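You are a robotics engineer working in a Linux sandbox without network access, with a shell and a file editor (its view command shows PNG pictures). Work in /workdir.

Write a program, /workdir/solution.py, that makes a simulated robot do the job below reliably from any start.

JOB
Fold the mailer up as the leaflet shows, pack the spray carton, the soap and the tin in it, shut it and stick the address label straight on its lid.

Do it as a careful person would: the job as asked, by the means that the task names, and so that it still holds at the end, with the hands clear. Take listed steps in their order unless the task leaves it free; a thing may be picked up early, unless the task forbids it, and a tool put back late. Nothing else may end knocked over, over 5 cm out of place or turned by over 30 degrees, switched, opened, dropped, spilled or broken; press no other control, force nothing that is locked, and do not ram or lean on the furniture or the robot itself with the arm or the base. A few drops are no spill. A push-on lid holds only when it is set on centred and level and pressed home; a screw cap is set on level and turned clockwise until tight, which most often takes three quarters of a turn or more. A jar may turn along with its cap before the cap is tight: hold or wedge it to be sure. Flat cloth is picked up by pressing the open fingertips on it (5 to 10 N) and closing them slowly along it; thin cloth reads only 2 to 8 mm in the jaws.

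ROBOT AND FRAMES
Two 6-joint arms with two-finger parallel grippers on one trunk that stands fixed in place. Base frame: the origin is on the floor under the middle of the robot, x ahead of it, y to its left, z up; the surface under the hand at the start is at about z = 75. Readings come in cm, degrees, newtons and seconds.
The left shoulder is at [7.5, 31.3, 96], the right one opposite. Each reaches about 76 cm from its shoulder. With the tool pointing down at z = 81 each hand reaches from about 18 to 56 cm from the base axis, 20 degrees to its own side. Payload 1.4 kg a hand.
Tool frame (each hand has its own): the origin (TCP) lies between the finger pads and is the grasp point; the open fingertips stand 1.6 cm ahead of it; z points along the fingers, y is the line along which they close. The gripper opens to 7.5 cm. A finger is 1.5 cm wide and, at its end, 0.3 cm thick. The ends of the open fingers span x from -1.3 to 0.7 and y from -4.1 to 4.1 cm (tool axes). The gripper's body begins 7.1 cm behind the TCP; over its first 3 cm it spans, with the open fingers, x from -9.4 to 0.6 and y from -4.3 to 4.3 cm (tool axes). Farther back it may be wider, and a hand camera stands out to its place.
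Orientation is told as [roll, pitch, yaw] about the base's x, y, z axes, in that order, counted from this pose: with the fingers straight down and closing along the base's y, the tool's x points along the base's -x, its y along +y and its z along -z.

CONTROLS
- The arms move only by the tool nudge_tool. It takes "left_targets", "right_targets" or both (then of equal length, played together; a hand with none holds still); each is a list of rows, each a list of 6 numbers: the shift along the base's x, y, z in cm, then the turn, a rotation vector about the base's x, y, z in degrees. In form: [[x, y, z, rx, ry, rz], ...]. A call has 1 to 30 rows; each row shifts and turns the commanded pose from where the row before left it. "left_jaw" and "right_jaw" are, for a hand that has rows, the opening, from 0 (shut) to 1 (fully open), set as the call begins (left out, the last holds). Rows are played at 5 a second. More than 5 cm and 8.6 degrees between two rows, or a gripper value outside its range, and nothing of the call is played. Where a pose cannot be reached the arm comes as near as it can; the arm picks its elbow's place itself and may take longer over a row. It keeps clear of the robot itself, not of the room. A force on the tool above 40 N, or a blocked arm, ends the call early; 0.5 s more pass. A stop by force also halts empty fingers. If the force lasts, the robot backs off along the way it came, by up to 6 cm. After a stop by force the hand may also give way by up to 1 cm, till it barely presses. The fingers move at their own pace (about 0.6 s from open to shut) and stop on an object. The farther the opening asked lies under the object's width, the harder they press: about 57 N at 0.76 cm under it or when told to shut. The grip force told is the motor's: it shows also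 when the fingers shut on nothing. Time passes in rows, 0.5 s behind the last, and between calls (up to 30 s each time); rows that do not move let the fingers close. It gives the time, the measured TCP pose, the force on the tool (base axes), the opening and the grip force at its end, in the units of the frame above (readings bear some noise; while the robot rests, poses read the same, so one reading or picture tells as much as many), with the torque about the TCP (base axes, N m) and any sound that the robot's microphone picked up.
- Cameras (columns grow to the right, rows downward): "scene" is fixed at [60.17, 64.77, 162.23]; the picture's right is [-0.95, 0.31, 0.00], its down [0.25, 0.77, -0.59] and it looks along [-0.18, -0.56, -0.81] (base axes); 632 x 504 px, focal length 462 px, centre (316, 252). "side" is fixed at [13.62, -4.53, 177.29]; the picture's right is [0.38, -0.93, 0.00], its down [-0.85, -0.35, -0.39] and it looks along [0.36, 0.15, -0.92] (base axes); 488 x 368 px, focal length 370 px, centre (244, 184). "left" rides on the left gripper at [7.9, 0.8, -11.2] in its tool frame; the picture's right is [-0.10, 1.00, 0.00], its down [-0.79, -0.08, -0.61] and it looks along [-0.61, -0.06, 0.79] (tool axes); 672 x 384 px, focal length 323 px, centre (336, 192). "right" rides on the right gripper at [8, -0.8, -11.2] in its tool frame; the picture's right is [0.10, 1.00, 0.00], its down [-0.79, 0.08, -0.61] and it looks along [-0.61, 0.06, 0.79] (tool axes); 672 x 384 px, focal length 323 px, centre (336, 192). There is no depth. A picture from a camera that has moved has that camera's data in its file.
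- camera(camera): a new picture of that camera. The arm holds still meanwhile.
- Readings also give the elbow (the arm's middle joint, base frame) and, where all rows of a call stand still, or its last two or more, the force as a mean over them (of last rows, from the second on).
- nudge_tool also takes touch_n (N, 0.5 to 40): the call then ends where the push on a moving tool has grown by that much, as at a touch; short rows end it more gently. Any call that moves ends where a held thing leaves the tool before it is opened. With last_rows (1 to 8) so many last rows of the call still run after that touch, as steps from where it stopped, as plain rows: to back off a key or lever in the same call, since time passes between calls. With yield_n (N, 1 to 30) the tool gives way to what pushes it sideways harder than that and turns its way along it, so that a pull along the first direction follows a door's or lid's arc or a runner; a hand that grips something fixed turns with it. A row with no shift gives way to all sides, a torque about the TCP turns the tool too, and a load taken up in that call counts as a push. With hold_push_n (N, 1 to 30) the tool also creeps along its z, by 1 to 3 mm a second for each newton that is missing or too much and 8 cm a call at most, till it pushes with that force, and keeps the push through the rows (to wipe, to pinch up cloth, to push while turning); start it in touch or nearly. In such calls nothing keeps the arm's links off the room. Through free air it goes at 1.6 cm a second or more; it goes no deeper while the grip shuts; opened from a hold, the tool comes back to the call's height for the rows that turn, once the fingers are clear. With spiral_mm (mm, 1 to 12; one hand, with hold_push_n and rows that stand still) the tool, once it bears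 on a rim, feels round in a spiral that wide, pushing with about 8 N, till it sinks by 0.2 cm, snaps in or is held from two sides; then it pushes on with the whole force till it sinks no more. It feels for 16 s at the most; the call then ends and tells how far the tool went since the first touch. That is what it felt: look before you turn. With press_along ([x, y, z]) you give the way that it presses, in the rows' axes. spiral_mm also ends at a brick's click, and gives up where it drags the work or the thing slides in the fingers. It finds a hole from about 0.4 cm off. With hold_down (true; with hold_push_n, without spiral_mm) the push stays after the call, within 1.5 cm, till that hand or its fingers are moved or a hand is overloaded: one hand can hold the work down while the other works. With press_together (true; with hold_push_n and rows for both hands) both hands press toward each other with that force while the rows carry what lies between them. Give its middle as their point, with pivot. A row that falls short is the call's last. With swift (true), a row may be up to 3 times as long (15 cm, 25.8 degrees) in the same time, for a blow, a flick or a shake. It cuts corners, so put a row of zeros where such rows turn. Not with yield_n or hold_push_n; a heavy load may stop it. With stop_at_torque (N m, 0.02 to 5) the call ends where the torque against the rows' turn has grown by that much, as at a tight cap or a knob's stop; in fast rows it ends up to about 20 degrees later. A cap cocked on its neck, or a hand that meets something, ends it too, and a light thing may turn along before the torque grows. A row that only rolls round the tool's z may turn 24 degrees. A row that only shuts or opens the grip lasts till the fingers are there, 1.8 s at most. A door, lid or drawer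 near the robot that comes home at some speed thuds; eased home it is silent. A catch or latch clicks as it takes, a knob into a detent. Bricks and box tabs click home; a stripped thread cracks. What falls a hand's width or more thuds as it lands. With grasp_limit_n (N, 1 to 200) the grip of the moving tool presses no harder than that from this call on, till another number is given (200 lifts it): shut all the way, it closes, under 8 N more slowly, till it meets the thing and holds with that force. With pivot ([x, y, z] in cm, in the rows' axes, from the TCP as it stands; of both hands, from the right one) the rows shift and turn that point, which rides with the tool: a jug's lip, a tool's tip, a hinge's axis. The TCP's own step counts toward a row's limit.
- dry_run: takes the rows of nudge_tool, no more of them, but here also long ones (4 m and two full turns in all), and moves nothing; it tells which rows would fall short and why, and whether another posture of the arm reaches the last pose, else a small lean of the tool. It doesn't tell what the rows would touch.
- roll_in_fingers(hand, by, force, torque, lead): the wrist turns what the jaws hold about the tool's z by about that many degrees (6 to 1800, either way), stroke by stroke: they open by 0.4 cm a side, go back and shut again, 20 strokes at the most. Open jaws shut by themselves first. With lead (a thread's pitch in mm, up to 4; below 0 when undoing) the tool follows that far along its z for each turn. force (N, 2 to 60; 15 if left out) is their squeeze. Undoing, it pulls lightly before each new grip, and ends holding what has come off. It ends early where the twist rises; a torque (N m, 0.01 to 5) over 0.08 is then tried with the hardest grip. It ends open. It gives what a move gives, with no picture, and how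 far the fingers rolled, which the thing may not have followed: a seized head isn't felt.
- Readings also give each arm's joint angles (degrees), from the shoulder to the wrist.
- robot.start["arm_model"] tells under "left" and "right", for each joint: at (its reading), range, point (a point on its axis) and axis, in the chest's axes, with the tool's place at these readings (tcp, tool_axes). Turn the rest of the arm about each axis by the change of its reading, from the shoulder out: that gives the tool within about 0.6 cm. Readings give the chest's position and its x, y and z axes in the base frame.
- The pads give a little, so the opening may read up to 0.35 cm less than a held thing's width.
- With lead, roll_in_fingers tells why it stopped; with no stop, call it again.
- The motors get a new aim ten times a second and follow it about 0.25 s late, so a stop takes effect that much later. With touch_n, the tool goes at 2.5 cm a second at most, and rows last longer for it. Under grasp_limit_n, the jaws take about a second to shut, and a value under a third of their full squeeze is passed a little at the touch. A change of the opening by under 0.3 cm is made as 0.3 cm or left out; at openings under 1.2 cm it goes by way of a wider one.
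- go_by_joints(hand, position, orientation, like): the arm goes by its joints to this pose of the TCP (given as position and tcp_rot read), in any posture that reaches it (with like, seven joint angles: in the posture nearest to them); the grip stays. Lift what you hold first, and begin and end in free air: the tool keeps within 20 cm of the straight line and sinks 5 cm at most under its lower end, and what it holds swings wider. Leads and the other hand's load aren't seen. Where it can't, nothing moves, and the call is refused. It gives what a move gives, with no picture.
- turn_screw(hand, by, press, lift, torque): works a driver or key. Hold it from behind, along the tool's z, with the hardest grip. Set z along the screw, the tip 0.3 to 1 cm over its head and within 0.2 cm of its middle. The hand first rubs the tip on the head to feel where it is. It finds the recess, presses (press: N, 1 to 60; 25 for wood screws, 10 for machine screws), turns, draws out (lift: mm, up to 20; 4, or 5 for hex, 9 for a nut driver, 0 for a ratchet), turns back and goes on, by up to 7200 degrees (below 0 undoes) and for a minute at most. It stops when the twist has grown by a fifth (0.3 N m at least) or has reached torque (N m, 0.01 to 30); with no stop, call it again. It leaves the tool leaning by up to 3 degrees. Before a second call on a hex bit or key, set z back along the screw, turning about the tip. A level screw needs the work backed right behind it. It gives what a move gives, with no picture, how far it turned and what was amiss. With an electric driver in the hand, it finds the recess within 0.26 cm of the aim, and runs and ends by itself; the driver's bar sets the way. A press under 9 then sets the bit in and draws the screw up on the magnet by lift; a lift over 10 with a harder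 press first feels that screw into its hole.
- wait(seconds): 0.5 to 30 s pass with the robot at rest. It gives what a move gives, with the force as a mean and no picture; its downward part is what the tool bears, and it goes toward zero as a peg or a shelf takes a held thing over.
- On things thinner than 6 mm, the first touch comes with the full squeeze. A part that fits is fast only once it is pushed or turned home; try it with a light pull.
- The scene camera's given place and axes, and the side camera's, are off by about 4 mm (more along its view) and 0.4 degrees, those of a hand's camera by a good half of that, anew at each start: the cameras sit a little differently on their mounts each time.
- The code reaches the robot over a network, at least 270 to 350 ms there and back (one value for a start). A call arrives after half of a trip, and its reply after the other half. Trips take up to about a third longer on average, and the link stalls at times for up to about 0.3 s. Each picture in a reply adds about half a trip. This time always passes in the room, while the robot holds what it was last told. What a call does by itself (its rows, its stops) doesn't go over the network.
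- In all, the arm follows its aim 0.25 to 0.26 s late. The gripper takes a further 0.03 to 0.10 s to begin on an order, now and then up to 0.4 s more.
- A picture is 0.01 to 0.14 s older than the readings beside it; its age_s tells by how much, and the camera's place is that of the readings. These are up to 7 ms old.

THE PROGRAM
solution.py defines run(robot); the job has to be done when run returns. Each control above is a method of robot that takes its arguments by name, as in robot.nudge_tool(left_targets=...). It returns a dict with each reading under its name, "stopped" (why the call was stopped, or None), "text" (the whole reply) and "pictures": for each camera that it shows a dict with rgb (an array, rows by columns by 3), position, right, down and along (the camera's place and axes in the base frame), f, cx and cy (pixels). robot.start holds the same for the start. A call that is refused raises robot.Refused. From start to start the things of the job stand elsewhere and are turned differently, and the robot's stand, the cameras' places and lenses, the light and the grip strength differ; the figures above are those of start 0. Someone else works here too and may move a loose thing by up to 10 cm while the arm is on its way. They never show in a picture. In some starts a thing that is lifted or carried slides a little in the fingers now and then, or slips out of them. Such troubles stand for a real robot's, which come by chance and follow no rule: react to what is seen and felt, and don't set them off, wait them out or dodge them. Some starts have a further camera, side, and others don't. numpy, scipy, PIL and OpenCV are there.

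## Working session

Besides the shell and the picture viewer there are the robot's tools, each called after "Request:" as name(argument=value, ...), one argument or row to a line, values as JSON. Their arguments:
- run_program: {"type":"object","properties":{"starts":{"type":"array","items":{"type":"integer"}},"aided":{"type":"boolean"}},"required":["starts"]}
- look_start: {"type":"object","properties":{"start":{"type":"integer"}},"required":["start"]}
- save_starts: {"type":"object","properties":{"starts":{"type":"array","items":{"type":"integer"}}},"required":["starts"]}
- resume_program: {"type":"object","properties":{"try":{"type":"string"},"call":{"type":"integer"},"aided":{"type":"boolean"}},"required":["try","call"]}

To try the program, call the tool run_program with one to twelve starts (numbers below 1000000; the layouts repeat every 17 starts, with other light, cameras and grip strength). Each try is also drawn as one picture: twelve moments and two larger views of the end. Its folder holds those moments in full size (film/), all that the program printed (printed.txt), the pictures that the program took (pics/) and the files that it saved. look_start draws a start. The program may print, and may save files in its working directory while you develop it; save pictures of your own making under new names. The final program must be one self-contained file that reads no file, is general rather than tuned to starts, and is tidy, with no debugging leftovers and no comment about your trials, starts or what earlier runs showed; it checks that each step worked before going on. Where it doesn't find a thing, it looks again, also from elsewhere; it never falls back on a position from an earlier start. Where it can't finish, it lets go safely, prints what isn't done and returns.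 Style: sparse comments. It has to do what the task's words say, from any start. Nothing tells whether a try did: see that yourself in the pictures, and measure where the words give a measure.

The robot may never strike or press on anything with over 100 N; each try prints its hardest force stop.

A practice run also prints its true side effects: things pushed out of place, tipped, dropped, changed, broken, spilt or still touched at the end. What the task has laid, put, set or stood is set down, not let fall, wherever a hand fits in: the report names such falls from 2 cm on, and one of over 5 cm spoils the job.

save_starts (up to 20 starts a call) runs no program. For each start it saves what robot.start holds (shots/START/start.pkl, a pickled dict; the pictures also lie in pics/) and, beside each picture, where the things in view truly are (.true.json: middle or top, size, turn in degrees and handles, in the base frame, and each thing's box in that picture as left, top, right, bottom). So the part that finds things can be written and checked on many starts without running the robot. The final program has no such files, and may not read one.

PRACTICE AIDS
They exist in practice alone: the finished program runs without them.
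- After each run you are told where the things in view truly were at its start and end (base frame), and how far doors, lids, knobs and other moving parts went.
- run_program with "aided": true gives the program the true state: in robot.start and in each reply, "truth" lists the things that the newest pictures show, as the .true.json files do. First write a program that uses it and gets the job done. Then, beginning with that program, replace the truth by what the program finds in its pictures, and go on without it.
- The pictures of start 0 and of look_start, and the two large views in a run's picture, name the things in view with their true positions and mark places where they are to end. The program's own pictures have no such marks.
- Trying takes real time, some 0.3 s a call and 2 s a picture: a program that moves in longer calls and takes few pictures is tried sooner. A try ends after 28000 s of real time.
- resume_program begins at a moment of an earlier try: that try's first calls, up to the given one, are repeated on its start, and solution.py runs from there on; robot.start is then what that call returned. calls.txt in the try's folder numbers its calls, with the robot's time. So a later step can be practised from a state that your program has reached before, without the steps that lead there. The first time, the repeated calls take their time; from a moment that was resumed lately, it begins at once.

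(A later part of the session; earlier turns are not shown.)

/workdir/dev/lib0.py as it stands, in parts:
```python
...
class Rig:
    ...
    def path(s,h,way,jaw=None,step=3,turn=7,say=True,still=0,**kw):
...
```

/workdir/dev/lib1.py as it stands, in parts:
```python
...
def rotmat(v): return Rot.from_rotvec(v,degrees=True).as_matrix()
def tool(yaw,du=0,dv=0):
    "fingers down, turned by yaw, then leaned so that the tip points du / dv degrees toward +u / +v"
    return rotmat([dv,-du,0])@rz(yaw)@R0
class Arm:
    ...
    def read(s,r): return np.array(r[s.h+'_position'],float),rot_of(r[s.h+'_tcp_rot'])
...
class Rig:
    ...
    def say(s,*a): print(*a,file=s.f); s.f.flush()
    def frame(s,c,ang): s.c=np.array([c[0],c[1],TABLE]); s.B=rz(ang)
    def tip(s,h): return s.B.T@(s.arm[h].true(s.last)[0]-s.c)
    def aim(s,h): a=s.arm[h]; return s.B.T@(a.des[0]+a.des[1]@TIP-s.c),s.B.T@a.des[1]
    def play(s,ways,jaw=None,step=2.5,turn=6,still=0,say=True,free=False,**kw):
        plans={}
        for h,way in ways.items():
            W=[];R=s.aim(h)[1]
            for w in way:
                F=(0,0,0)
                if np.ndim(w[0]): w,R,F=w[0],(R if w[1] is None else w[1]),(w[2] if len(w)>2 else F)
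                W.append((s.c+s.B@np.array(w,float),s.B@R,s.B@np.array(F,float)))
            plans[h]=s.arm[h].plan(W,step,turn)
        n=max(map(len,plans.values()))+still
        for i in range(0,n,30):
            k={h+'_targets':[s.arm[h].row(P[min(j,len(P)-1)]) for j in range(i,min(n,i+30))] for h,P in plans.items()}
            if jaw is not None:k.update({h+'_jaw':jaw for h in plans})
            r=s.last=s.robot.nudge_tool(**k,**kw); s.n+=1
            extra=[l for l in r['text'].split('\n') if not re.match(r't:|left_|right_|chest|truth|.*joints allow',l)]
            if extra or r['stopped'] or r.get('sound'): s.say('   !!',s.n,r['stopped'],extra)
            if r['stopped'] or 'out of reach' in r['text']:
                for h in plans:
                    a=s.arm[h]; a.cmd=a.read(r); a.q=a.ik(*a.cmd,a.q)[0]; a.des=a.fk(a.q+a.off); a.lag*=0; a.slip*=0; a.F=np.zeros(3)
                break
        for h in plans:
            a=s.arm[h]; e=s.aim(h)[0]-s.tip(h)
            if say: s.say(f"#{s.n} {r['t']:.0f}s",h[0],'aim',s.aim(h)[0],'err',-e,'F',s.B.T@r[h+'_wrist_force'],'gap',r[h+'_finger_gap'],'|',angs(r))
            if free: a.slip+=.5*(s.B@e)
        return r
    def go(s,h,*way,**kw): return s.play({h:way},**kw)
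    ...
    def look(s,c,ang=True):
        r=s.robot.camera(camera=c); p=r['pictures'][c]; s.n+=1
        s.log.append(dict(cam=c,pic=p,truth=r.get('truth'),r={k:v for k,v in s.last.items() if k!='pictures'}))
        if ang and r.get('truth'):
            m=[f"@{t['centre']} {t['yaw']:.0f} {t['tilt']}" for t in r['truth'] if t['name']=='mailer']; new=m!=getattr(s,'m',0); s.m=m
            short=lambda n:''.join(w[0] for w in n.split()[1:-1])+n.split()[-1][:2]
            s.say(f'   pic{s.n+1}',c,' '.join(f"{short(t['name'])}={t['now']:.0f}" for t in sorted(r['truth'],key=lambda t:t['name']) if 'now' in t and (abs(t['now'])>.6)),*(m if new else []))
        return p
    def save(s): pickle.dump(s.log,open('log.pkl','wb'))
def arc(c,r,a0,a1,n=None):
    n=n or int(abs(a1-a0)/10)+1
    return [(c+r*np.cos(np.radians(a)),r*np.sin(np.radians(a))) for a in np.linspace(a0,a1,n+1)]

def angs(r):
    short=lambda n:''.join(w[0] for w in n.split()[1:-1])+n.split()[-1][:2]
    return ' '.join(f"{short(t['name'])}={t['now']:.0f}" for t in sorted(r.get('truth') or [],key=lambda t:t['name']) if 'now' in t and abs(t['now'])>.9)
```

```bash
cd /workdir; sort -k2,2n -k4,4n -k6,6n $(ls -dt runs/*|head -1)/o.txt
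```

```text
jaw 0 tilt  -4 F  5 dn 2 a0 0.3 z0 0.13 seat -0.24 0.03 f -9 4 | 1.7 dz 1.12 du 0.09 | 4.8 dz 1.88 du 0.23 
jaw 0 tilt  -4 F  5 dn 6 a0 0.6 z0 0.05 seat -0.80 0.03 f -8 7 | 1.6 dz 1.10 du 0.61 | 4.4 dz 1.81 du 0.70 
jaw 0 tilt  -4 F  9 dn 2 a0 0.3 z0 0.12 seat -0.01 0.07 f -13 4 | 4.5 dz 0.82 du 0.09 | 8.1 dz 1.67 du 0.19 OK
jaw 0 tilt  -4 F  9 dn 6 a0 0.0 z0 0.34 seat 4.76 0.18 f -5 4 | 0.0 dz 0.16 du 4.84 | 0.0 dz 2.92 du 5.96 
jaw 0 tilt  -4 F 13 dn 2 a0 0.0 z0 0.60 seat 8.95 0.63 f -2 1 | 0.0 dz 0.56 du 5.83 | 0.0 dz 0.57 du 5.84 
jaw 0 tilt  -4 F 13 dn 6 a0 -0.0 z0 0.04 seat -0.02 0.07 f -16 6 | -0.0 dz 0.17 du -0.38 | 4.6 dz 0.86 du 0.85 
jaw 0 tilt   6 F  5 dn 2 a0 0.7 z0 0.20 seat -0.32 0.09 f -8 4 | 1.4 dz 1.02 du 0.09 | 4.4 dz 1.76 du 0.18 
jaw 0 tilt   6 F  5 dn 6 a0 -0.1 z0 0.72 seat 6.80 0.13 f -4 4 | 0.1 dz 1.24 du 6.97 | 0.1 dz 2.02 du 6.92 
jaw 0 tilt   6 F  9 dn 2 a0 0.0 z0 0.47 seat 4.78 0.45 f -0 2 | -0.0 dz 1.69 du 5.86 | -0.0 dz 2.71 du 5.93 
jaw 0 tilt   6 F  9 dn 6 a0 -0.0 z0 0.12 seat -0.23 0.11 f -11 7 | 4.4 dz 0.74 du 0.14 | -0.0 dz 2.16 du 3.73 
jaw 0 tilt   6 F 13 dn 2 a0 -0.5 z0 0.83 seat 12.25 1.92 f 1 0 | 0.0 dz 0.17 du 4.54 | 0.0 dz 0.18 du 4.55 
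jaw 0 tilt   6 F 13 dn 6 a0 0.1 z0 0.16 seat 0.09 0.12 f -16 8 | 3.4 dz 0.75 du 0.15 | 8.3 dz 1.54 du 0.22 OK
   pic5 right  @[40.2, 9.3, 75.1] -89 0
jaw 0 tilt  16 F  5 dn 2 a0 0.7 z0 0.40 seat -0.24 0.08 f -7 4 | 2.8 dz 0.57 du 0.05 | 0.7 dz 2.63 du 2.31 
jaw 0 tilt  16 F  5 dn 6 a0 0.6 z0 0.29 seat -0.80 0.10 f -8 9 | 0.7 dz 0.89 du 0.49 | 0.7 dz 1.97 du 1.76 
jaw 0 tilt  16 F  9 dn 2 a0 0.3 z0 0.39 seat -0.08 0.10 f -13 4 | 2.2 dz 0.50 du 0.07 | 7.9 dz 1.70 du 0.17 OK
jaw 0 tilt  16 F  9 dn 6 a0 -0.0 z0 0.26 seat -0.20 0.15 f -11 7 | 4.5 dz 0.75 du 0.11 | -0.0 dz 3.53 du 4.45 
jaw 0 tilt  16 F 13 dn 2 a0 0.1 z0 0.89 seat 8.55 3.14 f -1 -0 | 0.0 dz -0.29 du 8.04 | 0.0 dz 0.62 du 8.40 
jaw 0 tilt  16 F 13 dn 6 a0 -0.0 z0 0.29 seat -0.07 0.17 f -16 8 | 2.5 dz 0.76 du 0.17 | 0.2 dz 4.20 du 6.73 
jaw 0 tilt  26 F  5 dn 2 a0 0.0 z0 0.44 seat -0.30 0.12 f -9 5 | 0.5 dz 0.25 du 0.02 | 1.3 dz 2.18 du 2.31 
jaw 0 tilt  26 F  5 dn 6 a0 0.0 z0 0.38 seat -0.43 0.17 f -7 7 | 0.0 dz 1.66 du 2.01 | 0.0 dz 2.61 du 2.34 
jaw 0 tilt  26 F  9 dn 2 a0 0.2 z0 0.50 seat 3.43 1.77 f -1 0 | 0.0 dz 1.00 du 4.35 | 0.0 dz 2.15 du 4.37 
jaw 0 tilt  26 F  9 dn 6 a0 0.7 z0 0.39 seat -0.79 0.50 f 0 1 | -0.0 dz 1.99 du 4.23 | -0.0 dz 2.76 du 4.36 
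jaw 0 tilt  26 F 13 dn 2 a0 0.0 z0 0.51 seat 5.17 2.73 f -2 1 | -0.0 dz 1.55 du 6.13 | -0.0 dz 2.35 du 6.29 
jaw 0 tilt  26 F 13 dn 6 a0 0.5 z0 0.35 seat -0.22 0.22 f -16 10 | 0.4 dz 0.48 du 0.09 | 3.8 dz 1.49 du 0.15 
jaw 1 tilt   3 F  5 dn 2 a0 0.7 z0 0.20 seat -0.03 0.04 f -8 3 | 1.1 dz 0.88 du 0.10 | 4.7 dz 1.65 du 0.17 
jaw 1 tilt   3 F  5 dn 6 a0 0.7 z0 0.11 seat 0.02 0.06 f -8 6 | 0.9 dz 0.79 du 0.11 | 4.3 dz 1.59 du 0.20 
jaw 1 tilt   3 F  9 dn 2 a0 -0.1 z0 0.13 seat 0.26 0.11 f -9 4 | 3.3 dz 0.70 du 0.15 | 6.9 dz 1.46 du 0.21 OK
jaw 1 tilt   3 F  9 dn 6 a0 0.7 z0 0.10 seat 0.12 0.06 f -9 6 | 1.0 dz 1.01 du 0.13 | 4.5 dz 1.79 du 0.18 
jaw 1 tilt   3 F 13 dn 2 a0 0.6 z0 0.16 seat 0.28 0.11 f -16 2 | 1.4 dz 0.07 du 0.04 | 1.4 dz 0.08 du 0.05 
jaw 1 tilt   3 F 13 dn 6 a0 -0.0 z0 0.10 seat 0.38 0.10 f -15 6 | 1.4 dz 0.15 du 0.10 | 1.4 dz 0.15 du 0.10 
jaw 1 tilt   6 F  5 dn 2 a0 0.5 z0 0.15 seat -0.03 0.07 f -7 3 | 0.7 dz 0.75 du 0.05 | 4.1 dz 1.59 du 0.15 
jaw 1 tilt   6 F  5 dn 6 a0 2.4 z0 0.17 seat 0.39 -0.08 f -15 12 | 0.4 dz 0.05 du 0.09 | 0.4 dz 0.05 du 0.09 
jaw 1 tilt   6 F  9 dn 2 a0 2.0 z0 0.25 seat 0.53 -0.07 f -22 7 | 0.0 dz -0.05 du 0.02 | -0.0 dz -0.05 du 0.02 
jaw 1 tilt   6 F  9 dn 6 a0 0.0 z0 0.13 seat 0.22 0.07 f -9 8 | 1.4 dz 0.47 du 0.15 | 5.5 dz 1.18 du 0.18 OK
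jaw 1 tilt   6 F 13 dn 2 a0 0.0 z0 0.14 seat 0.44 0.17 f -16 4 | 2.5 dz 0.53 du 0.12 | 7.6 dz 1.37 du 0.18 OK
jaw 1 tilt   6 F 13 dn 6 a0 0.4 z0 0.18 seat 0.36 0.07 f -13 8 | 1.9 dz 0.46 du 0.16 | 7.8 dz 1.56 du 0.25 OK
jaw 1 tilt  16 F  5 dn 2 a0 0.3 z0 0.61 seat 2.88 0.43 f -2 2 | 0.0 dz 0.54 du 2.92 | 0.0 dz 2.28 du 3.82 
jaw 1 tilt  16 F  5 dn 6 a0 0.2 z0 0.32 seat -1.08 -0.06 f -8 10 | 2.1 dz 0.88 du 0.99 | 0.7 dz 2.75 du 2.45 
jaw 1 tilt  16 F  9 dn 2 a0 -0.1 z0 0.40 seat 0.13 0.16 f -11 5 | 3.3 dz 0.65 du 0.10 | 6.0 dz 1.24 du 0.17 OK
jaw 1 tilt  16 F  9 dn 6 a0 0.4 z0 0.22 seat -0.02 0.09 f -11 7 | 0.4 dz 0.88 du 0.16 | 3.1 dz 1.68 du 0.22 
jaw 1 tilt  16 F 13 dn 2 a0 0.0 z0 0.38 seat 0.32 0.20 f -15 4 | 1.8 dz 0.35 du 0.14 | 8.1 dz 1.40 du 0.22 OK
jaw 1 tilt  16 F 13 dn 6 a0 0.4 z0 0.17 seat 0.23 0.24 f -12 6 | 0.7 dz 0.89 du 0.19 | 5.1 dz 1.72 du 0.28 OK
jaw 1 tilt  26 F  5 dn 2 a0 0.4 z0 0.48 seat -0.18 0.05 f -9 4 | 0.2 dz 0.81 du 0.08 | 3.2 dz 1.60 du 0.16 
jaw 1 tilt  26 F  5 dn 6 a0 1.2 z0 0.29 seat -0.89 0.01 f -9 10 | 2.0 dz 0.77 du 0.72 | 3.8 dz 1.70 du 0.76 
jaw 1 tilt  26 F  9 dn 2 a0 0.0 z0 0.41 seat 0.01 0.11 f -9 3 | 5.0 dz 0.74 du 0.11 | -0.0 dz 3.90 du 4.02 
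jaw 1 tilt  26 F  9 dn 6 a0 -0.0 z0 0.28 seat -0.10 0.12 f -10 9 | 3.2 dz 0.66 du 0.13 | -0.0 dz 3.88 du 4.03 
jaw 1 tilt  26 F 13 dn 2 a0 0.4 z0 0.55 seat 0.17 0.20 f -16 6 | 1.3 dz 0.26 du 0.12 | 7.0 dz 1.14 du 0.21 OK
jaw 1 tilt  26 F 13 dn 6 a0 0.5 z0 0.28 seat 0.04 0.20 f -13 8 | 0.4 dz 0.73 du 0.14 | 3.8 dz 1.46 du 0.22 
#3 10s l aim [ 3. -1.  0.] err [-0.13  0.17 -0.33] F [ 0.93  1.98 23.3 ] gap 0.0 | 
   !! 32 stopped in row 3 (left hand): the force on the tool passed its limit at 40 N (the readings are from after the stop); the commanded pose is now the measured one ['stops so far: 1, the hardest at 40 N', 'stopped in row 3 (left hand): the force on the tool passed its limit at 40 N (the readings are from after the stop); the commanded pose is now the measured one']
   !! 33 None ['stops so far: 1, the hardest at 40 N']
   !! 34 None ['stops so far: 1, the hardest at 40 N']
   !! 35 None ['stops so far: 1, the hardest at 40 N']
   !! 36 None ['stops so far: 1, the hardest at 40 N']
   !! 37 None ['stops so far: 1, the hardest at 40 N']
   !! 38 None ['stops so far: 1, the hardest at 40 N']
   !! 39 None ['stops so far: 1, the hardest at 40 N']
   !! 40 None ['stops so far: 1, the hardest at 40 N']
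   !! 41 None ['stops so far: 1, the hardest at 40 N']
   !! 42 None ['stops so far: 1, the hardest at 40 N']
   !! 43 None ['stops so far: 1, the hardest at 40 N']
   !! 44 None ['stops so far: 1, the hardest at 40 N']
   !! 45 None ['stops so far: 1, the hardest at 40 N']
   !! 46 None ['stops so far: 1, the hardest at 40 N']
   !! 47 None ['stops so far: 1, the hardest at 40 N']
   !! 48 None ['stops so far: 1, the hardest at 40 N']
   !! 49 None ['stops so far: 1, the hardest at 40 N']
   !! 50 None ['stops so far: 1, the hardest at 40 N']
   !! 51 None ['stops so far: 1, the hardest at 40 N']
   !! 52 None ['stops so far: 1, the hardest at 40 N']
   !! 53 None ['stops so far: 1, the hardest at 40 N']
   !! 54 None ['stops so far: 1, the hardest at 40 N']
   !! 55 None ['stops so far: 1, the hardest at 40 N']
   !! 56 None ['stops so far: 1, the hardest at 40 N']
   !! 57 None ['stops so far: 1, the hardest at 40 N']
   !! 58 None ['stops so far: 1, the hardest at 40 N']
   !! 59 None ['stops so far: 1, the hardest at 40 N']
   !! 60 None ['stops so far: 1, the hardest at 40 N']
   !! 61 None ['stops so far: 1, the hardest at 40 N']
   !! 62 None ['stops so far: 1, the hardest at 40 N']
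   !! 63 None ['stops so far: 1, the hardest at 40 N']
   !! 64 None ['stops so far: 1, the hardest at 40 N']
   !! 65 None ['stops so far: 1, the hardest at 40 N']
   !! 66 None ['stops so far: 1, the hardest at 40 N']
   !! 67 None ['stops so far: 1, the hardest at 40 N']
   !! 68 None ['stops so far: 1, the hardest at 40 N']
   !! 69 None ['stops so far: 1, the hardest at 40 N']
   !! 70 None ['stops so far: 1, the hardest at 40 N']
   !! 71 None ['stops so far: 1, the hardest at 40 N']
   !! 72 None ['stops so far: 1, the hardest at 40 N']
   !! 73 None ['stops so far: 1, the hardest at 40 N']
   !! 74 None ['stops so far: 1, the hardest at 40 N']
   !! 75 None ['stops so far: 1, the hardest at 40 N']
   !! 76 None ['stops so far: 1, the hardest at 40 N']
   !! 77 None ['stops so far: 1, the hardest at 40 N']
   !! 78 None ['stops so far: 1, the hardest at 40 N']
   !! 79 None ['stops so far: 1, the hardest at 40 N']
   !! 80 None ['stops so far: 1, the hardest at 40 N']
   !! 81 None ['stops so far: 1, the hardest at 40 N']
   !! 82 None ['stops so far: 1, the hardest at 40 N']
   !! 83 None ['stops so far: 1, the hardest at 40 N']
   !! 84 None ['stops so far: 1, the hardest at 40 N']
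   !! 85 None ['stops so far: 1, the hardest at 40 N']
   !! 86 None ['stops so far: 1, the hardest at 40 N']
   !! 87 None ['stops so far: 1, the hardest at 40 N']
   !! 88 None ['stops so far: 1, the hardest at 40 N']
   !! 89 None ['stops so far: 1, the hardest at 40 N']
   !! 90 None ['stops so far: 1, the hardest at 40 N']
   !! 91 None ['stops so far: 1, the hardest at 40 N']
   !! 92 None ['stops so far: 1, the hardest at 40 N']
   !! 93 None ['stops so far: 1, the hardest at 40 N']
   !! 94 None ['stops so far: 1, the hardest at 40 N']
   !! 95 None ['stops so far: 1, the hardest at 40 N']
   !! 96 None ['stops so far: 1, the hardest at 40 N']
   !! 97 None ['stops so far: 1, the hardest at 40 N']
   !! 98 None ['stops so far: 1, the hardest at 40 N']
   !! 99 None ['stops so far: 1, the hardest at 40 N']
   !! 100 None ['stops so far: 1, the hardest at 40 N']
   !! 101 None ['stops so far: 1, the hardest at 40 N']
   !! 102 None ['stops so far: 1, the hardest at 40 N']
   !! 103 None ['stops so far: 1, the hardest at 40 N']
   !! 104 None ['stops so far: 1, the hardest at 40 N']
   !! 105 None ['stops so far: 1, the hardest at 40 N']
   !! 106 None ['stops so far: 1, the hardest at 40 N']
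   !! 107 None ['stops so far: 1, the hardest at 40 N']
   !! 108 None ['stops so far: 1, the hardest at 40 N']
   !! 109 None ['stops so far: 1, the hardest at 40 N']
   !! 110 None ['stops so far: 1, the hardest at 40 N']
   !! 111 None ['stops so far: 1, the hardest at 40 N']
   !! 112 None ['stops so far: 1, the hardest at 40 N']
   !! 113 None ['stops so far: 1, the hardest at 40 N']
   !! 114 None ['stops so far: 1, the hardest at 40 N']
   !! 115 stopped in row 5 (right hand): the force on the tool passed its limit at 40 N (the readings are from after the stop); the commanded pose is now the measured one ['stops so far: 2, the hardest at 40 N', 'stopped in row 5 (right hand): the force on the tool passed its limit at 40 N (the readings are from after the stop); the commanded pose is now the measured one']
   !! 116 None ['stops so far: 2, the hardest at 40 N']
   !! 117 None ['stops so far: 2, the hardest at 40 N']
   !! 118 None ['stops so far: 2, the hardest at 40 N']
   !! 119 None ['stops so far: 2, the hardest at 40 N']
   !! 120 None ['stops so far: 2, the hardest at 40 N']
   !! 121 None ['stops so far: 2, the hardest at 40 N']
   !! 122 None ['stops so far: 2, the hardest at 40 N']
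   !! 123 None ['stops so far: 2, the hardest at 40 N']
   !! 124 None ['stops so far: 2, the hardest at 40 N']
   !! 125 None ['stops so far: 2, the hardest at 40 N']
   !! 126 None ['stops so far: 2, the hardest at 40 N']
   !! 127 None ['stops so far: 2, the hardest at 40 N']
   !! 128 None ['stops so far: 2, the hardest at 40 N']
   !! 129 None ['stops so far: 2, the hardest at 40 N']
   !! 130 None ['stops so far: 2, the hardest at 40 N']
   !! 131 None ['stops so far: 2, the hardest at 40 N']
   !! 132 None ['stops so far: 2, the hardest at 40 N']
   !! 133 None ['stops so far: 2, the hardest at 40 N']
   !! 134 None ['stops so far: 2, the hardest at 40 N']
   !! 135 None ['stops so far: 2, the hardest at 40 N']
   !! 136 None ['stops so far: 2, the hardest at 40 N']
   !! 137 None ['stops so far: 2, the hardest at 40 N']
   !! 138 None ['stops so far: 2, the hardest at 40 N']
   !! 139 None ['stops so far: 2, the hardest at 40 N']
   !! 140 None ['stops so far: 2, the hardest at 40 N']
   !! 141 None ['stops so far: 2, the hardest at 40 N']
   !! 142 None ['stops so far: 2, the hardest at 40 N']
   !! 143 None ['right hand out of reach, approached as far as the arm can: row 6 (row 6: the arm would meet the other arm; short by 0.8 cm and 1.0 degrees)', 'stops so far: 2, the hardest at 40 N']
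   !! 144 None ['right hand out of reach, approached as far as the arm can: row 1 (row 1: the arm would meet the other arm; short by 1.0 cm and 2.0 degrees)', 'stops so far: 2, the hardest at 40 N']
   !! 145 None ['stops so far: 2, the hardest at 40 N']
   !! 146 None ['stops so far: 2, the hardest at 40 N']
   !! 147 None ['stops so far: 2, the hardest at 40 N']
   !! 148 None ['right hand out of reach, approached as far as the arm can: row 4 (row 4: the arm would meet the other arm; short by 0.9 cm and 2.0 degrees)', 'stops so far: 2, the hardest at 40 N']
   !! 149 None ['right hand out of reach, approached as far as the arm can: row 2 (row 2: the arm would meet the other arm; short by 0.8 cm and 1.0 degrees)', 'stops so far: 2, the hardest at 40 N']
   !! 150 None ['right hand out of reach, approached as far as the arm can: row 1 (row 1: the arm would meet the other arm; short by 0.9 cm and 1.0 degrees)', 'stops so far: 2, the hardest at 40 N']
   !! 151 None ['right hand out of reach, approached as far as the arm can: row 1 (row 1: the arm would meet the other arm; short by 2.2 cm and 1.0 degrees)', 'stops so far: 2, the hardest at 40 N']
   !! 152 None ['stops so far: 2, the hardest at 40 N']
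   !! 153 None ['stops so far: 2, the hardest at 40 N']
   !! 154 None ['stops so far: 2, the hardest at 40 N']
   !! 155 None ['stops so far: 2, the hardest at 40 N']
   !! 156 None ['stops so far: 2, the hardest at 40 N']
   !! 157 None ['stops so far: 2, the hardest at 40 N']
   !! 158 None ['stops so far: 2, the hardest at 40 N']
   !! 159 None ['right hand out of reach, approached as far as the arm can: row 5 (row 5: the arm would meet the other arm; short by 0.5 cm and 0.0 degrees)', 'stops so far: 2, the hardest at 40 N']
   !! 160 None ['right hand out of reach, approached as far as the arm can: row 1 (row 1: the arm would meet the other arm; short by 1.1 cm and 2.0 degrees)', 'stops so far: 2, the hardest at 40 N']
   !! 161 None ['stops so far: 2, the hardest at 40 N']
   !! 162 None ['stops so far: 2, the hardest at 40 N']
   !! 163 None ['stops so far: 2, the hardest at 40 N']
   !! 164 None ['stops so far: 2, the hardest at 40 N']
   !! 165 None ['stops so far: 2, the hardest at 40 N']
   !! 166 None ['right hand out of reach, approached as far as the arm can: row 20 (row 20: the arm would meet the other arm; short by 0.7 cm and 1.0 degrees)', 'stops so far: 2, the hardest at 40 N']
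   !! 167 None ['stops so far: 2, the hardest at 40 N']
   !! 168 None ['stops so far: 2, the hardest at 40 N']
   !! 169 None ['stops so far: 2, the hardest at 40 N']
   !! 170 None ['stops so far: 2, the hardest at 40 N']
   !! 171 None ['stops so far: 2, the hardest at 40 N']
   !! 172 None ['stops so far: 2, the hardest at 40 N']
   !! 173 None ['stops so far: 2, the hardest at 40 N']
   !! 174 None ['stops so far: 2, the hardest at 40 N']
   !! 175 None ['stops so far: 2, the hardest at 40 N']
   !! 176 None ['stops so far: 2, the hardest at 40 N']
   !! 177 None ['stops so far: 2, the hardest at 40 N']
   !! 178 None ['stops so far: 2, the hardest at 40 N']
   !! 179 None ['stops so far: 2, the hardest at 40 N']
   !! 180 None ['stops so far: 2, the hardest at 40 N']
   !! 181 None ['stops so far: 2, the hardest at 40 N']
   !! 182 None ['stops so far: 2, the hardest at 40 N']
   !! 183 None ['stops so far: 2, the hardest at 40 N']
   !! 184 None ['stops so far: 2, the hardest at 40 N']
   !! 185 None ['stops so far: 2, the hardest at 40 N']
   !! 186 None ['stops so far: 2, the hardest at 40 N']
   !! 187 None ['stops so far: 2, the hardest at 40 N']
   !! 188 None ['stops so far: 2, the hardest at 40 N']
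   !! 189 None ['stops so far: 2, the hardest at 40 N']
   !! 190 None ['stops so far: 2, the hardest at 40 N']
   !! 191 None ['stops so far: 2, the hardest at 40 N']
   !! 192 None ['stops so far: 2, the hardest at 40 N']
   !! 193 None ['stops so far: 2, the hardest at 40 N']
   !! 194 None ['stops so far: 2, the hardest at 40 N']
   !! 195 None ['stops so far: 2, the hardest at 40 N']
   !! 196 None ['stops so far: 2, the hardest at 40 N']
   !! 197 None ['stops so far: 2, the hardest at 40 N']
   !! 198 None ['stops so far: 2, the hardest at 40 N']
   !! 199 None ['stops so far: 2, the hardest at 40 N']
   !! 200 None ['stops so far: 2, the hardest at 40 N']
   !! 201 None ['stops so far: 2, the hardest at 40 N']
   !! 202 None ['stops so far: 2, the hardest at 40 N']
   !! 203 None ['stops so far: 2, the hardest at 40 N']
   !! 204 None ['stops so far: 2, the hardest at 40 N']
   !! 205 None ['stops so far: 2, the hardest at 40 N']
   !! 206 None ['stops so far: 2, the hardest at 40 N']
   !! 207 None ['stops so far: 2, the hardest at 40 N']
   !! 208 None ['stops so far: 2, the hardest at 40 N']
   !! 209 None ['stops so far: 2, the hardest at 40 N']
   !! 210 None ['stops so far: 2, the hardest at 40 N']
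   !! 211 None ['stops so far: 2, the hardest at 40 N']
   !! 212 None ['stops so far: 2, the hardest at 40 N']
   !! 213 None ['stops so far: 2, the hardest at 40 N']
   !! 214 None ['stops so far: 2, the hardest at 40 N']
   !! 215 None ['stops so far: 2, the hardest at 40 N']
   !! 216 None ['stops so far: 2, the hardest at 40 N']
   !! 217 None ['stops so far: 2, the hardest at 40 N']
   !! 218 None ['stops so far: 2, the hardest at 40 N']
   !! 219 None ['stops so far: 2, the hardest at 40 N']
   !! 220 None ['stops so far: 2, the hardest at 40 N']
   !! 221 None ['stops so far: 2, the hardest at 40 N']
   !! 222 None ['stops so far: 2, the hardest at 40 N']
   !! 223 None ['stops so far: 2, the hardest at 40 N']
   !! 224 None ['stops so far: 2, the hardest at 40 N']
   !! 225 None ['stops so far: 2, the hardest at 40 N']
   !! 226 None ['stops so far: 2, the hardest at 40 N']
   !! 227 None ['stops so far: 2, the hardest at 40 N']
   !! 228 None ['stops so far: 2, the hardest at 40 N']
   !! 229 None ['stops so far: 2, the hardest at 40 N']
   !! 230 None ['stops so far: 2, the hardest at 40 N']
   !! 231 None ['stops so far: 2, the hardest at 40 N']
   !! 232 None ['stops so far: 2, the hardest at 40 N']
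   !! 233 None ['stops so far: 2, the hardest at 40 N']
   !! 234 None ['stops so far: 2, the hardest at 40 N']
   !! 235 None ['stops so far: 2, the hardest at 40 N']
   !! 236 None ['stops so far: 2, the hardest at 40 N']
   !! 237 None ['stops so far: 2, the hardest at 40 N']
   !! 238 None ['stops so far: 2, the hardest at 40 N']
   !! 239 None ['stops so far: 2, the hardest at 40 N']
   !! 240 None ['stops so far: 2, the hardest at 40 N']
   !! 241 None ['stops so far: 2, the hardest at 40 N']
   !! 242 None ['stops so far: 2, the hardest at 40 N']
   !! 243 None ['stops so far: 2, the hardest at 40 N']
   !! 244 None ['stops so far: 2, the hardest at 40 N']
   !! 245 None ['stops so far: 2, the hardest at 40 N']
   !! 246 None ['stops so far: 2, the hardest at 40 N']
   !! 247 None ['stops so far: 2, the hardest at 40 N']
   !! 248 None ['stops so far: 2, the hardest at 40 N']
   !! 249 None ['stops so far: 2, the hardest at 40 N']
   !! 250 None ['stops so far: 2, the hardest at 40 N']
   !! 251 None ['stops so far: 2, the hardest at 40 N']
   !! 252 None ['stops so far: 2, the hardest at 40 N']
   !! 253 None ['stops so far: 2, the hardest at 40 N']
   !! 254 None ['stops so far: 2, the hardest at 40 N']
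   !! 255 None ['stops so far: 2, the hardest at 40 N']
   !! 256 None ['stops so far: 2, the hardest at 40 N']
   !! 257 None ['stops so far: 2, the hardest at 40 N']
   !! 258 None ['stops so far: 2, the hardest at 40 N']
   !! 259 None ['stops so far: 2, the hardest at 40 N']
   !! 260 None ['stops so far: 2, the hardest at 40 N']
   !! 261 None ['stops so far: 2, the hardest at 40 N']
   !! 262 None ['right hand out of reach, approached as far as the arm can: row 5 (row 5: the arm would meet the other arm; short by 0.6 cm and 1.0 degrees)', 'stops so far: 2, the hardest at 40 N']
   !! 263 None ['right hand out of reach, approached as far as the arm can: row 1 (row 1: the arm would meet the other arm; short by 1.2 cm and 2.0 degrees)', 'stops so far: 2, the hardest at 40 N']
   !! 264 None ['stops so far: 2, the hardest at 40 N']
   !! 265 None ['stops so far: 2, the hardest at 40 N']
   !! 266 None ['stops so far: 2, the hardest at 40 N']
   !! 267 None ['stops so far: 2, the hardest at 40 N']
   !! 268 None ['right hand out of reach, approached as far as the arm can: row 6 (row 6: the arm would meet the other arm; short by 0.8 cm and 1.0 degrees)', 'stops so far: 2, the hardest at 40 N']
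   !! 269 None ['right hand out of reach, approached as far as the arm can: row 1 (row 1: the arm would meet the other arm; short by 1.4 cm and 1.0 degrees)', 'stops so far: 2, the hardest at 40 N']
   !! 270 None ['stops so far: 2, the hardest at 40 N']
   !! 271 None ['stops so far: 2, the hardest at 40 N']
   !! 272 None ['stops so far: 2, the hardest at 40 N']
   !! 273 None ['stops so far: 2, the hardest at 40 N']
   !! 274 None ['stops so far: 2, the hardest at 40 N']
   !! 275 None ['stops so far: 2, the hardest at 40 N']
   !! 276 None ['stops so far: 2, the hardest at 40 N']
   !! 277 None ['stops so far: 2, the hardest at 40 N']
   !! 278 None ['stops so far: 2, the hardest at 40 N']
   !! 279 None ['stops so far: 2, the hardest at 40 N']
   !! 280 None ['stops so far: 2, the hardest at 40 N']
   !! 281 None ['stops so far: 2, the hardest at 40 N']
   !! 282 None ['stops so far: 2, the hardest at 40 N']
   !! 283 None ['stops so far: 2, the hardest at 40 N']
   !! 284 None ['stops so far: 2, the hardest at 40 N']
   !! 285 None ['stops so far: 2, the hardest at 40 N']
   !! 286 None ['stops so far: 2, the hardest at 40 N']
   !! 287 None ['stops so far: 2, the hardest at 40 N']
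   !! 288 None ['stops so far: 2, the hardest at 40 N']
   !! 289 None ['stops so far: 2, the hardest at 40 N']
   !! 290 None ['stops so far: 2, the hardest at 40 N']
   !! 291 None ['stops so far: 2, the hardest at 40 N']
   !! 292 None ['stops so far: 2, the hardest at 40 N']
   !! 293 None ['stops so far: 2, the hardest at 40 N']
   !! 294 None ['stops so far: 2, the hardest at 40 N']
   !! 295 None ['stops so far: 2, the hardest at 40 N']
   !! 296 None ['right hand out of reach, approached as far as the arm can: row 1 (row 1: the arm would meet the other arm; short by 2.5 cm and 2.0 degrees)', 'stops so far: 2, the hardest at 40 N']
   !! 297 None ['stops so far: 2, the hardest at 40 N']
   !! 298 None ['stops so far: 2, the hardest at 40 N']
   !! 299 None ['stops so far: 2, the hardest at 40 N']
   !! 300 None ['stops so far: 2, the hardest at 40 N']
   !! 301 None ['stops so far: 2, the hardest at 40 N']
   !! 302 None ['stops so far: 2, the hardest at 40 N']
   !! 303 None ['stops so far: 2, the hardest at 40 N']
   !! 304 None ['stops so far: 2, the hardest at 40 N']
   !! 305 None ['stops so far: 2, the hardest at 40 N']
   !! 306 None ['stops so far: 2, the hardest at 40 N']
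   !! 307 None ['stops so far: 2, the hardest at 40 N']
   !! 308 None ['stops so far: 2, the hardest at 40 N']
   !! 309 None ['stops so far: 2, the hardest at 40 N']
   !! 310 None ['stops so far: 2, the hardest at 40 N']
```

```bash
cd /workdir; sed -i "s/|truth|.\*joints allow/|truth|stops so far|.*joints allow/" dev/lib1.py
cat > dev/e12.py <<'EOF'
import sys; sys.path.insert(0,'/workdir/dev')
from lib1 import *
def run(robot):
    g=Rig(robot); T={t['name']:t for t in robot.start['truth']}
    g.frame(T['mailer']['centre'],T['mailer']['yaw']+90)
    V=-2.5
    R=tool(90,6,0); off=np.array([0,3.75,0]); off*=np.sign((R@off)[0])
    P=lambda p,R,F=(0,0,0),gap=1:(np.array(p)+R@off*gap,R,F)
    g.play({'left':[((4.5,5,10),tool(-20,0,-42))]},jaw=0,free=True,say=False)
    g.go('right',P((-13.8,V,10),R),jaw=1,free=True)
    g.go('left',(4.5,2,2),step=1.5,free=True,say=False); g.go('left',(4.5,2,0),((4.5,2,0),None,(0,0,-18)),step=.7)
    g.look('right')
    g.go('right',P((-13.8,V,1.2),R),step=1.5,free=True,say=False);  g.go('right',P((-13.5,V,0),R,(0,0,-3)),step=.4)
    z=(g.tip('right')-R@off)[2]
    g.go('right',P((-12.6,V,z),R,(8,0,-3)),step=.3,still=2)
    u=(g.tip('right')-R@off)[0]
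    g.go('right',P((u,V,z),R,(8,0,0)))
    for a in(5,10,20,30,40,50):
        t=np.radians(a)
        g.go('right',P((u+6.9*(1-np.cos(t)),V,z+6.9*np.sin(t)-max(0,a-25)*.04),tool(90,6+max(0,a-10)*.3,0),(8 if a<25 else 5,0,0)),step=.2)
    g.look('right')
    def sweep(a0,a1,r=4.5):
        return [P((u,V-1,zz+.3),tool(90,float(np.interp(a,[60,90,180],[20,20,0])),float(np.interp(a,[60,130],[0,25]))),gap=0) for (u,zz),a in zip(arc(-5.64,r,180-a0,180-a1,5),np.linspace(a0,a1,6))]
    g.go('right',P((-9.3,V,3.6),tool(90,20,0)),step=.5); g.look('right')
    g.go('left',(4.5,2,3),(4.5,7,3),(4.5,7,0),((4.5,7,0),None,(0,0,-12)),step=1,say=False)
    g.go('right',P((-11.5,V,1.5),tool(90,20,0)),P((-14,V,2),tool(90,20,0)),step=.7)
    g.save()
EOF
python3 - <<'EOF'
s=open('/workdir/dev/e12.py').read()
i=s.index("    g.go('left',(4.5,2,3)")
s=s[:i]+'''    for a in(70,90,110):
        t=np.radians(a); u,zz=-5.64-4.5*np.cos(t),4.5*np.sin(t)
        g.go('right',P((u-.3,V-1,zz),tool(90,20,15)),step=.7); g.look('right')
        g.go('right',P((-8,V-1,3.6),tool(90,20,15)),P((-11,V-1,1.5),tool(90,20,15)),step=.7)
        g.go('right',P((-9,V-1,3),tool(90,20,15)),step=.7,say=False)
    g.look('scene')
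    g.save()
'''
open('/workdir/dev/e12.py','w').write(s)
EOF
cp dev/e12.py solution.py
```

```text
(no output)
```

Request:
run_program(
  starts=[3],
  aided=true,
)

```text
start 3: the program ran to its end; ended at 56 s after 31 calls; force stops 0; side effects: order box is still touched; picture: runs/019_start3/film.png
truly, at the start (base frame, cm): mailer middle [40.2, 9.3, 75.1], turned -89.0 degrees; spray carton middle [42.0, 47.9, 75.9], turned -149.0 degrees; mailer inside top [40.6, 9.3, 75.3], turned -89.0 degrees; soap middle [31.4, -19.2, 75.8], turned 57.0 degrees; tin middle [29.3, 31.5, 75.8], turned 24.0 degrees; address label middle [54.8, -23.6, 82.5], turned -67.0 degrees; mailer left front ear middle [30.9, 21.1, 75.1], turned to -0.0 degrees (shut 90.0, open 0.0); mailer right front ear middle [31.5, -2.9, 75.1], turned to -0.0 degrees (shut 90.0, open 0.0); mailer left outer wall middle [39.9, 22.6, 75.1], turned to -0.0 degrees (shut 90.0, open 0.0); mailer left wall top middle [39.8, 26.3, 75.1], turned to 0.0 degrees (shut 90.0, open 0.0); mailer left inner wall middle [39.7, 30.1, 75.1], turned to 0.0 degrees (shut 90.0, open 0.0); mailer front wall middle [31.1, 9.1, 75.1], turned to 0.0 degrees (shut 90.0, open 0.0); mailer right wall top middle [40.6, -7.8, 75.1], turned to 0.0 degrees (shut 90.0, open 0.0); mailer right outer wall middle [40.5, -4.0, 75.1], turned to -0.0 degrees (shut 90.0, open 0.0); mailer right inner wall middle [40.6, -11.5, 75.1], turned to 0.0 degrees (shut 90.0, open 0.0); mailer left back ear middle [48.9, 21.5, 75.1], turned to 0.0 degrees (shut 90.0, open 0.0)
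truly, at the end (base frame, cm): mailer middle [40.7, 9.1, 75.1], turned -87.0 degrees; spray carton middle [42.0, 47.9, 75.9], turned -149.0 degrees; mailer inside top [41.1, 9.1, 75.3], turned -87.0 degrees; soap middle [31.4, -19.2, 75.8], turned 57.0 degrees; tin middle [29.3, 31.5, 75.8], turned 24.0 degrees; address label middle [54.8, -23.6, 82.5], turned -67.0 degrees; mailer back wall middle [49.8, 9.6, 75.1], turned to 0.0 degrees (shut 90.0, open 0.0); mailer front wall middle [31.6, 8.6, 75.2], turned to -0.0 degrees (shut 90.0, open 0.0); mailer right front ear middle [32.4, -3.4, 75.2], turned to 0.1 degrees (shut 90.0, open 0.0); mailer left back ear middle [48.9, 21.6, 75.2], turned to 0.0 degrees (shut 90.0, open 0.0); mailer left outer wall middle [39.9, 22.4, 75.2], turned to 0.1 degrees (shut 90.0, open 0.0); mailer right outer wall middle [41.4, -4.2, 75.2], turned to 0.1 degrees (shut 90.0, open 0.0); mailer lid middle [58.7, 10.2, 75.2], turned to -0.0 degrees (shut 90.0, open 0.0); mailer left wall top middle [39.7, 26.2, 75.2], turned to -0.0 degrees (shut 90.0, open 0.0); mailer right wall top middle [41.7, -7.9, 75.2], turned to -0.0 degrees (shut 90.0, open 0.0); mailer left lid wing middle [58.0, 21.4, 75.2], turned to -0.0 degrees (shut 90.0, open 0.0)
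truly, parts that move: mailer left front ear turns from 90 (shut) to 0 (open) degrees: -0 at the start, -0 to -0 on the way, 0 at the end; mailer right front ear turns from 90 (shut) to 0 (open) degrees: -0 at the start, -0 to 0.1 on the way, 0.1 at the end; mailer left outer wall turns from 90 (shut) to 0 (open) degrees: -0 at the start, -0 to 0.3 on the way, 0.1 at the end; mailer left wall top turns from 90 (shut) to 0 (open) degrees: 0 at the start, 0 to 0 on the way, -0 at the end; mailer left inner wall turns from 90 (shut) to 0 (open) degrees: 0 at the start, 0 to 0 on the way, 0 at the end; mailer front wall turns from 90 (shut) to 0 (open) degrees: 0 at the start, 0 to 10.4 on the way, -0 at the end; mailer right wall top turns from 90 (shut) to 0 (open) degrees: 0 at the start, 0 to 0 on the way, -0 at the end; mailer right outer wall turns from 90 (shut) to 0 (open) degrees: -0 at the start, -0 to 0.2 on the way, 0.1 at the end
```

```bash
cd /workdir; head -c 5000 $(ls -dt runs/*|head -1)/o.txt; python3 dev/mont.py last 4 0.5
```

```text
#2 6s r aim [-10.07  -2.5   10.39] err [ 0.1   0.06 -0.24] F [-0.61 -0.69  0.  ] gap 7.51 | 
   !! 4 None ['left hand out of reach, approached as far as the arm can: row 10 (row 10: the arm would meet the other arm; short by 0.9 cm and 2.0 degrees)']
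#4 11s l aim [ 4.4   2.07 -0.17] err [-0. -0. -0.] F [-0.96  2.22 16.2 ] gap 0.0 | 
   pic6 right  @[40.2, 9.3, 75.1] -89 0
#7 16s r aim [-9.77 -2.5   0.39] err [-0.28 -0.38  0.06] F [-1.26 -3.58  6.7 ] gap 7.51 | 
#8 18s r aim [-8.87 -2.5   0.45] err [ 0.16 -0.68  0.1 ] F [-10.18  -4.22   2.4 ] gap 7.51 | 
#9 19s r aim [-8.71 -2.5   0.45] err [ 0.27 -0.85  0.13] F [-5.48  1.3  -0.2 ] gap 7.51 | 
#10 21s r aim [-8.69 -2.5   1.05] err [ 0.44 -0.9   0.31] F [-4.01  5.07 -1.8 ] gap 7.51 | fwa=6
#11 23s r aim [-8.61 -2.5   1.65] err [ 0.46 -0.98  0.09] F [-3.65  2.66 -2.4 ] gap 7.51 | fwa=8
#12 25s r aim [-8.32 -2.5   3.01] err [ 0.37 -1.11 -0.07] F [-4.06  2.07 -1.6 ] gap 7.51 | bwa=2 fwa=10
#13 27s r aim [-7.85 -2.5   4.09] err [2.69 0.36 1.23] F [-0.59  0.81 -0.4 ] gap 7.51 | 
#14 29s r aim [-7.21 -2.5   4.86] err [2.69 0.13 1.26] F [ 2.36  3.36 -1.2 ] gap 7.51 | 
#15 31s r aim [-6.41 -2.5   5.5 ] err [2.64 0.2  1.45] F [2.35 2.96 0.3 ] gap 7.51 | 
   pic17 right  @[40.7, 9.1, 75.1] -87 0
#17 33s r aim [-5.78 -2.5   4.88] err [ 0.35 -0.19  0.31] F [1.02 0.88 1.7 ] gap 7.51 | 
   pic19 right 
#19 36s r aim [-3.95 -3.67  5.5 ] err [0.03 0.03 0.3 ] F [ 1.18  4.68 -0.4 ] gap 7.51 | 
   pic21 right 
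#21 39s r aim [-7.47 -3.67  2.77] err [-0.03 -0.06  0.33] F [ 4.08  4.53 -2.  ] gap 7.51 | 
#23 42s r aim [-2.41 -3.67  5.77] err [-0.07 -0.16 -0.2 ] F [-1.13 -1.58  0.7 ] gap 7.51 | 
   pic25 right 
#25 46s r aim [-7.47 -3.67  2.77] err [-0.02  0.    0.27] F [ 2.45  2.96 -1.6 ] gap 7.51 | 
#27 50s r aim [-0.88 -3.67  5.5 ] err [-0.1  -0.33 -0.2 ] F [-3.15 -3.05  0.1 ] gap 7.51 | 
   pic29 right 
#29 54s r aim [-7.47 -3.67  2.77] err [-0.    0.13  0.37] F [ 1.66  3.17 -1.1 ] gap 7.51 | 
   pic32 scene 
/workdir/runs/019_start3 7
```

```bash
cd /workdir; cat > dev/e13.py <<'EOF'
import sys; sys.path.insert(0,'/workdir/dev')
from lib1 import *
Z=np.array([0,0,1.])
def crease(g,h,hinge,d,L,yaw,angles,inset=.5,F=8,D=18):
    hinge=np.r_[hinge,0.]; d=np.r_[d,0.]; ax=np.cross(d,Z)
    gap=min(7.5,L+inset+.5); inner=hinge+d*(L+.35-gap if gap==7.5 else -inset)+.3*Z
    R=lambda a:rotmat(ax*a)@tool(yaw)
    def pose(a,gp,f=0,up=0): return (inner+rotmat(ax*a)@d*gp/2+up*Z,R(a),(0,0,-f))
    a0=-2.5
    g.go(h,pose(a0,gap,up=5),jaw=gap/7.5,free=True,say=False,grasp_limit_n=F)
    g.go(h,pose(a0,gap,up=1.2),free=True,say=False); g.look(h)
    g.go(h,pose(a0,gap),pose(a0,gap,D),step=.5)
    r=g.go(h,pose(a0,gap,D),jaw=0,still=8); gp=r[h+'_finger_gap']
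    for a in angles:
        r=g.go(h,pose(a,gp,D*.8),turn=2); gp=r[h+'_finger_gap']
    g.look(h)
    g.go(h,pose(a,gp,2),jaw=1,still=3)
    p=g.aim(h)[0]-g.aim(h)[1][:,2]*3
    g.go(h,p,p+5*Z)
def run(robot):
    g=Rig(robot); T={t['name']:t for t in robot.start['truth']}
    g.frame(T['mailer']['centre'],T['mailer']['yaw']+90)
    g.go('right',((-8,-40,20),tool(0)),say=False)
    g.go('left',((-8,-8,12),tool(0)),say=False)
    crease(g,'left',(-8.5,-9.48),(0,-1),5.1,0,(5,10,20,30,40))
    crease(g,'left',(0,-17.41),(0,-1),6.6,0,(5,10,20,40,60))
    crease(g,'left',(8.5,-9.48),(0,-1),5.1,0,(5,10,20,40,60,70))
    g.go('left',((-5,25,20),tool(0)),say=False)
    g.go('right',((-8,-3,15),tool(90)),say=False)
    crease(g,'right',(-5.64,-3),(-1,0),6.86,90,(5,10,20,30,40))
    g.look('scene'); g.last=robot.wait(seconds=20); g.say(angs(g.last))
    g.save()
EOF
cp dev/e13.py solution.py
```

```text
(no output)
```

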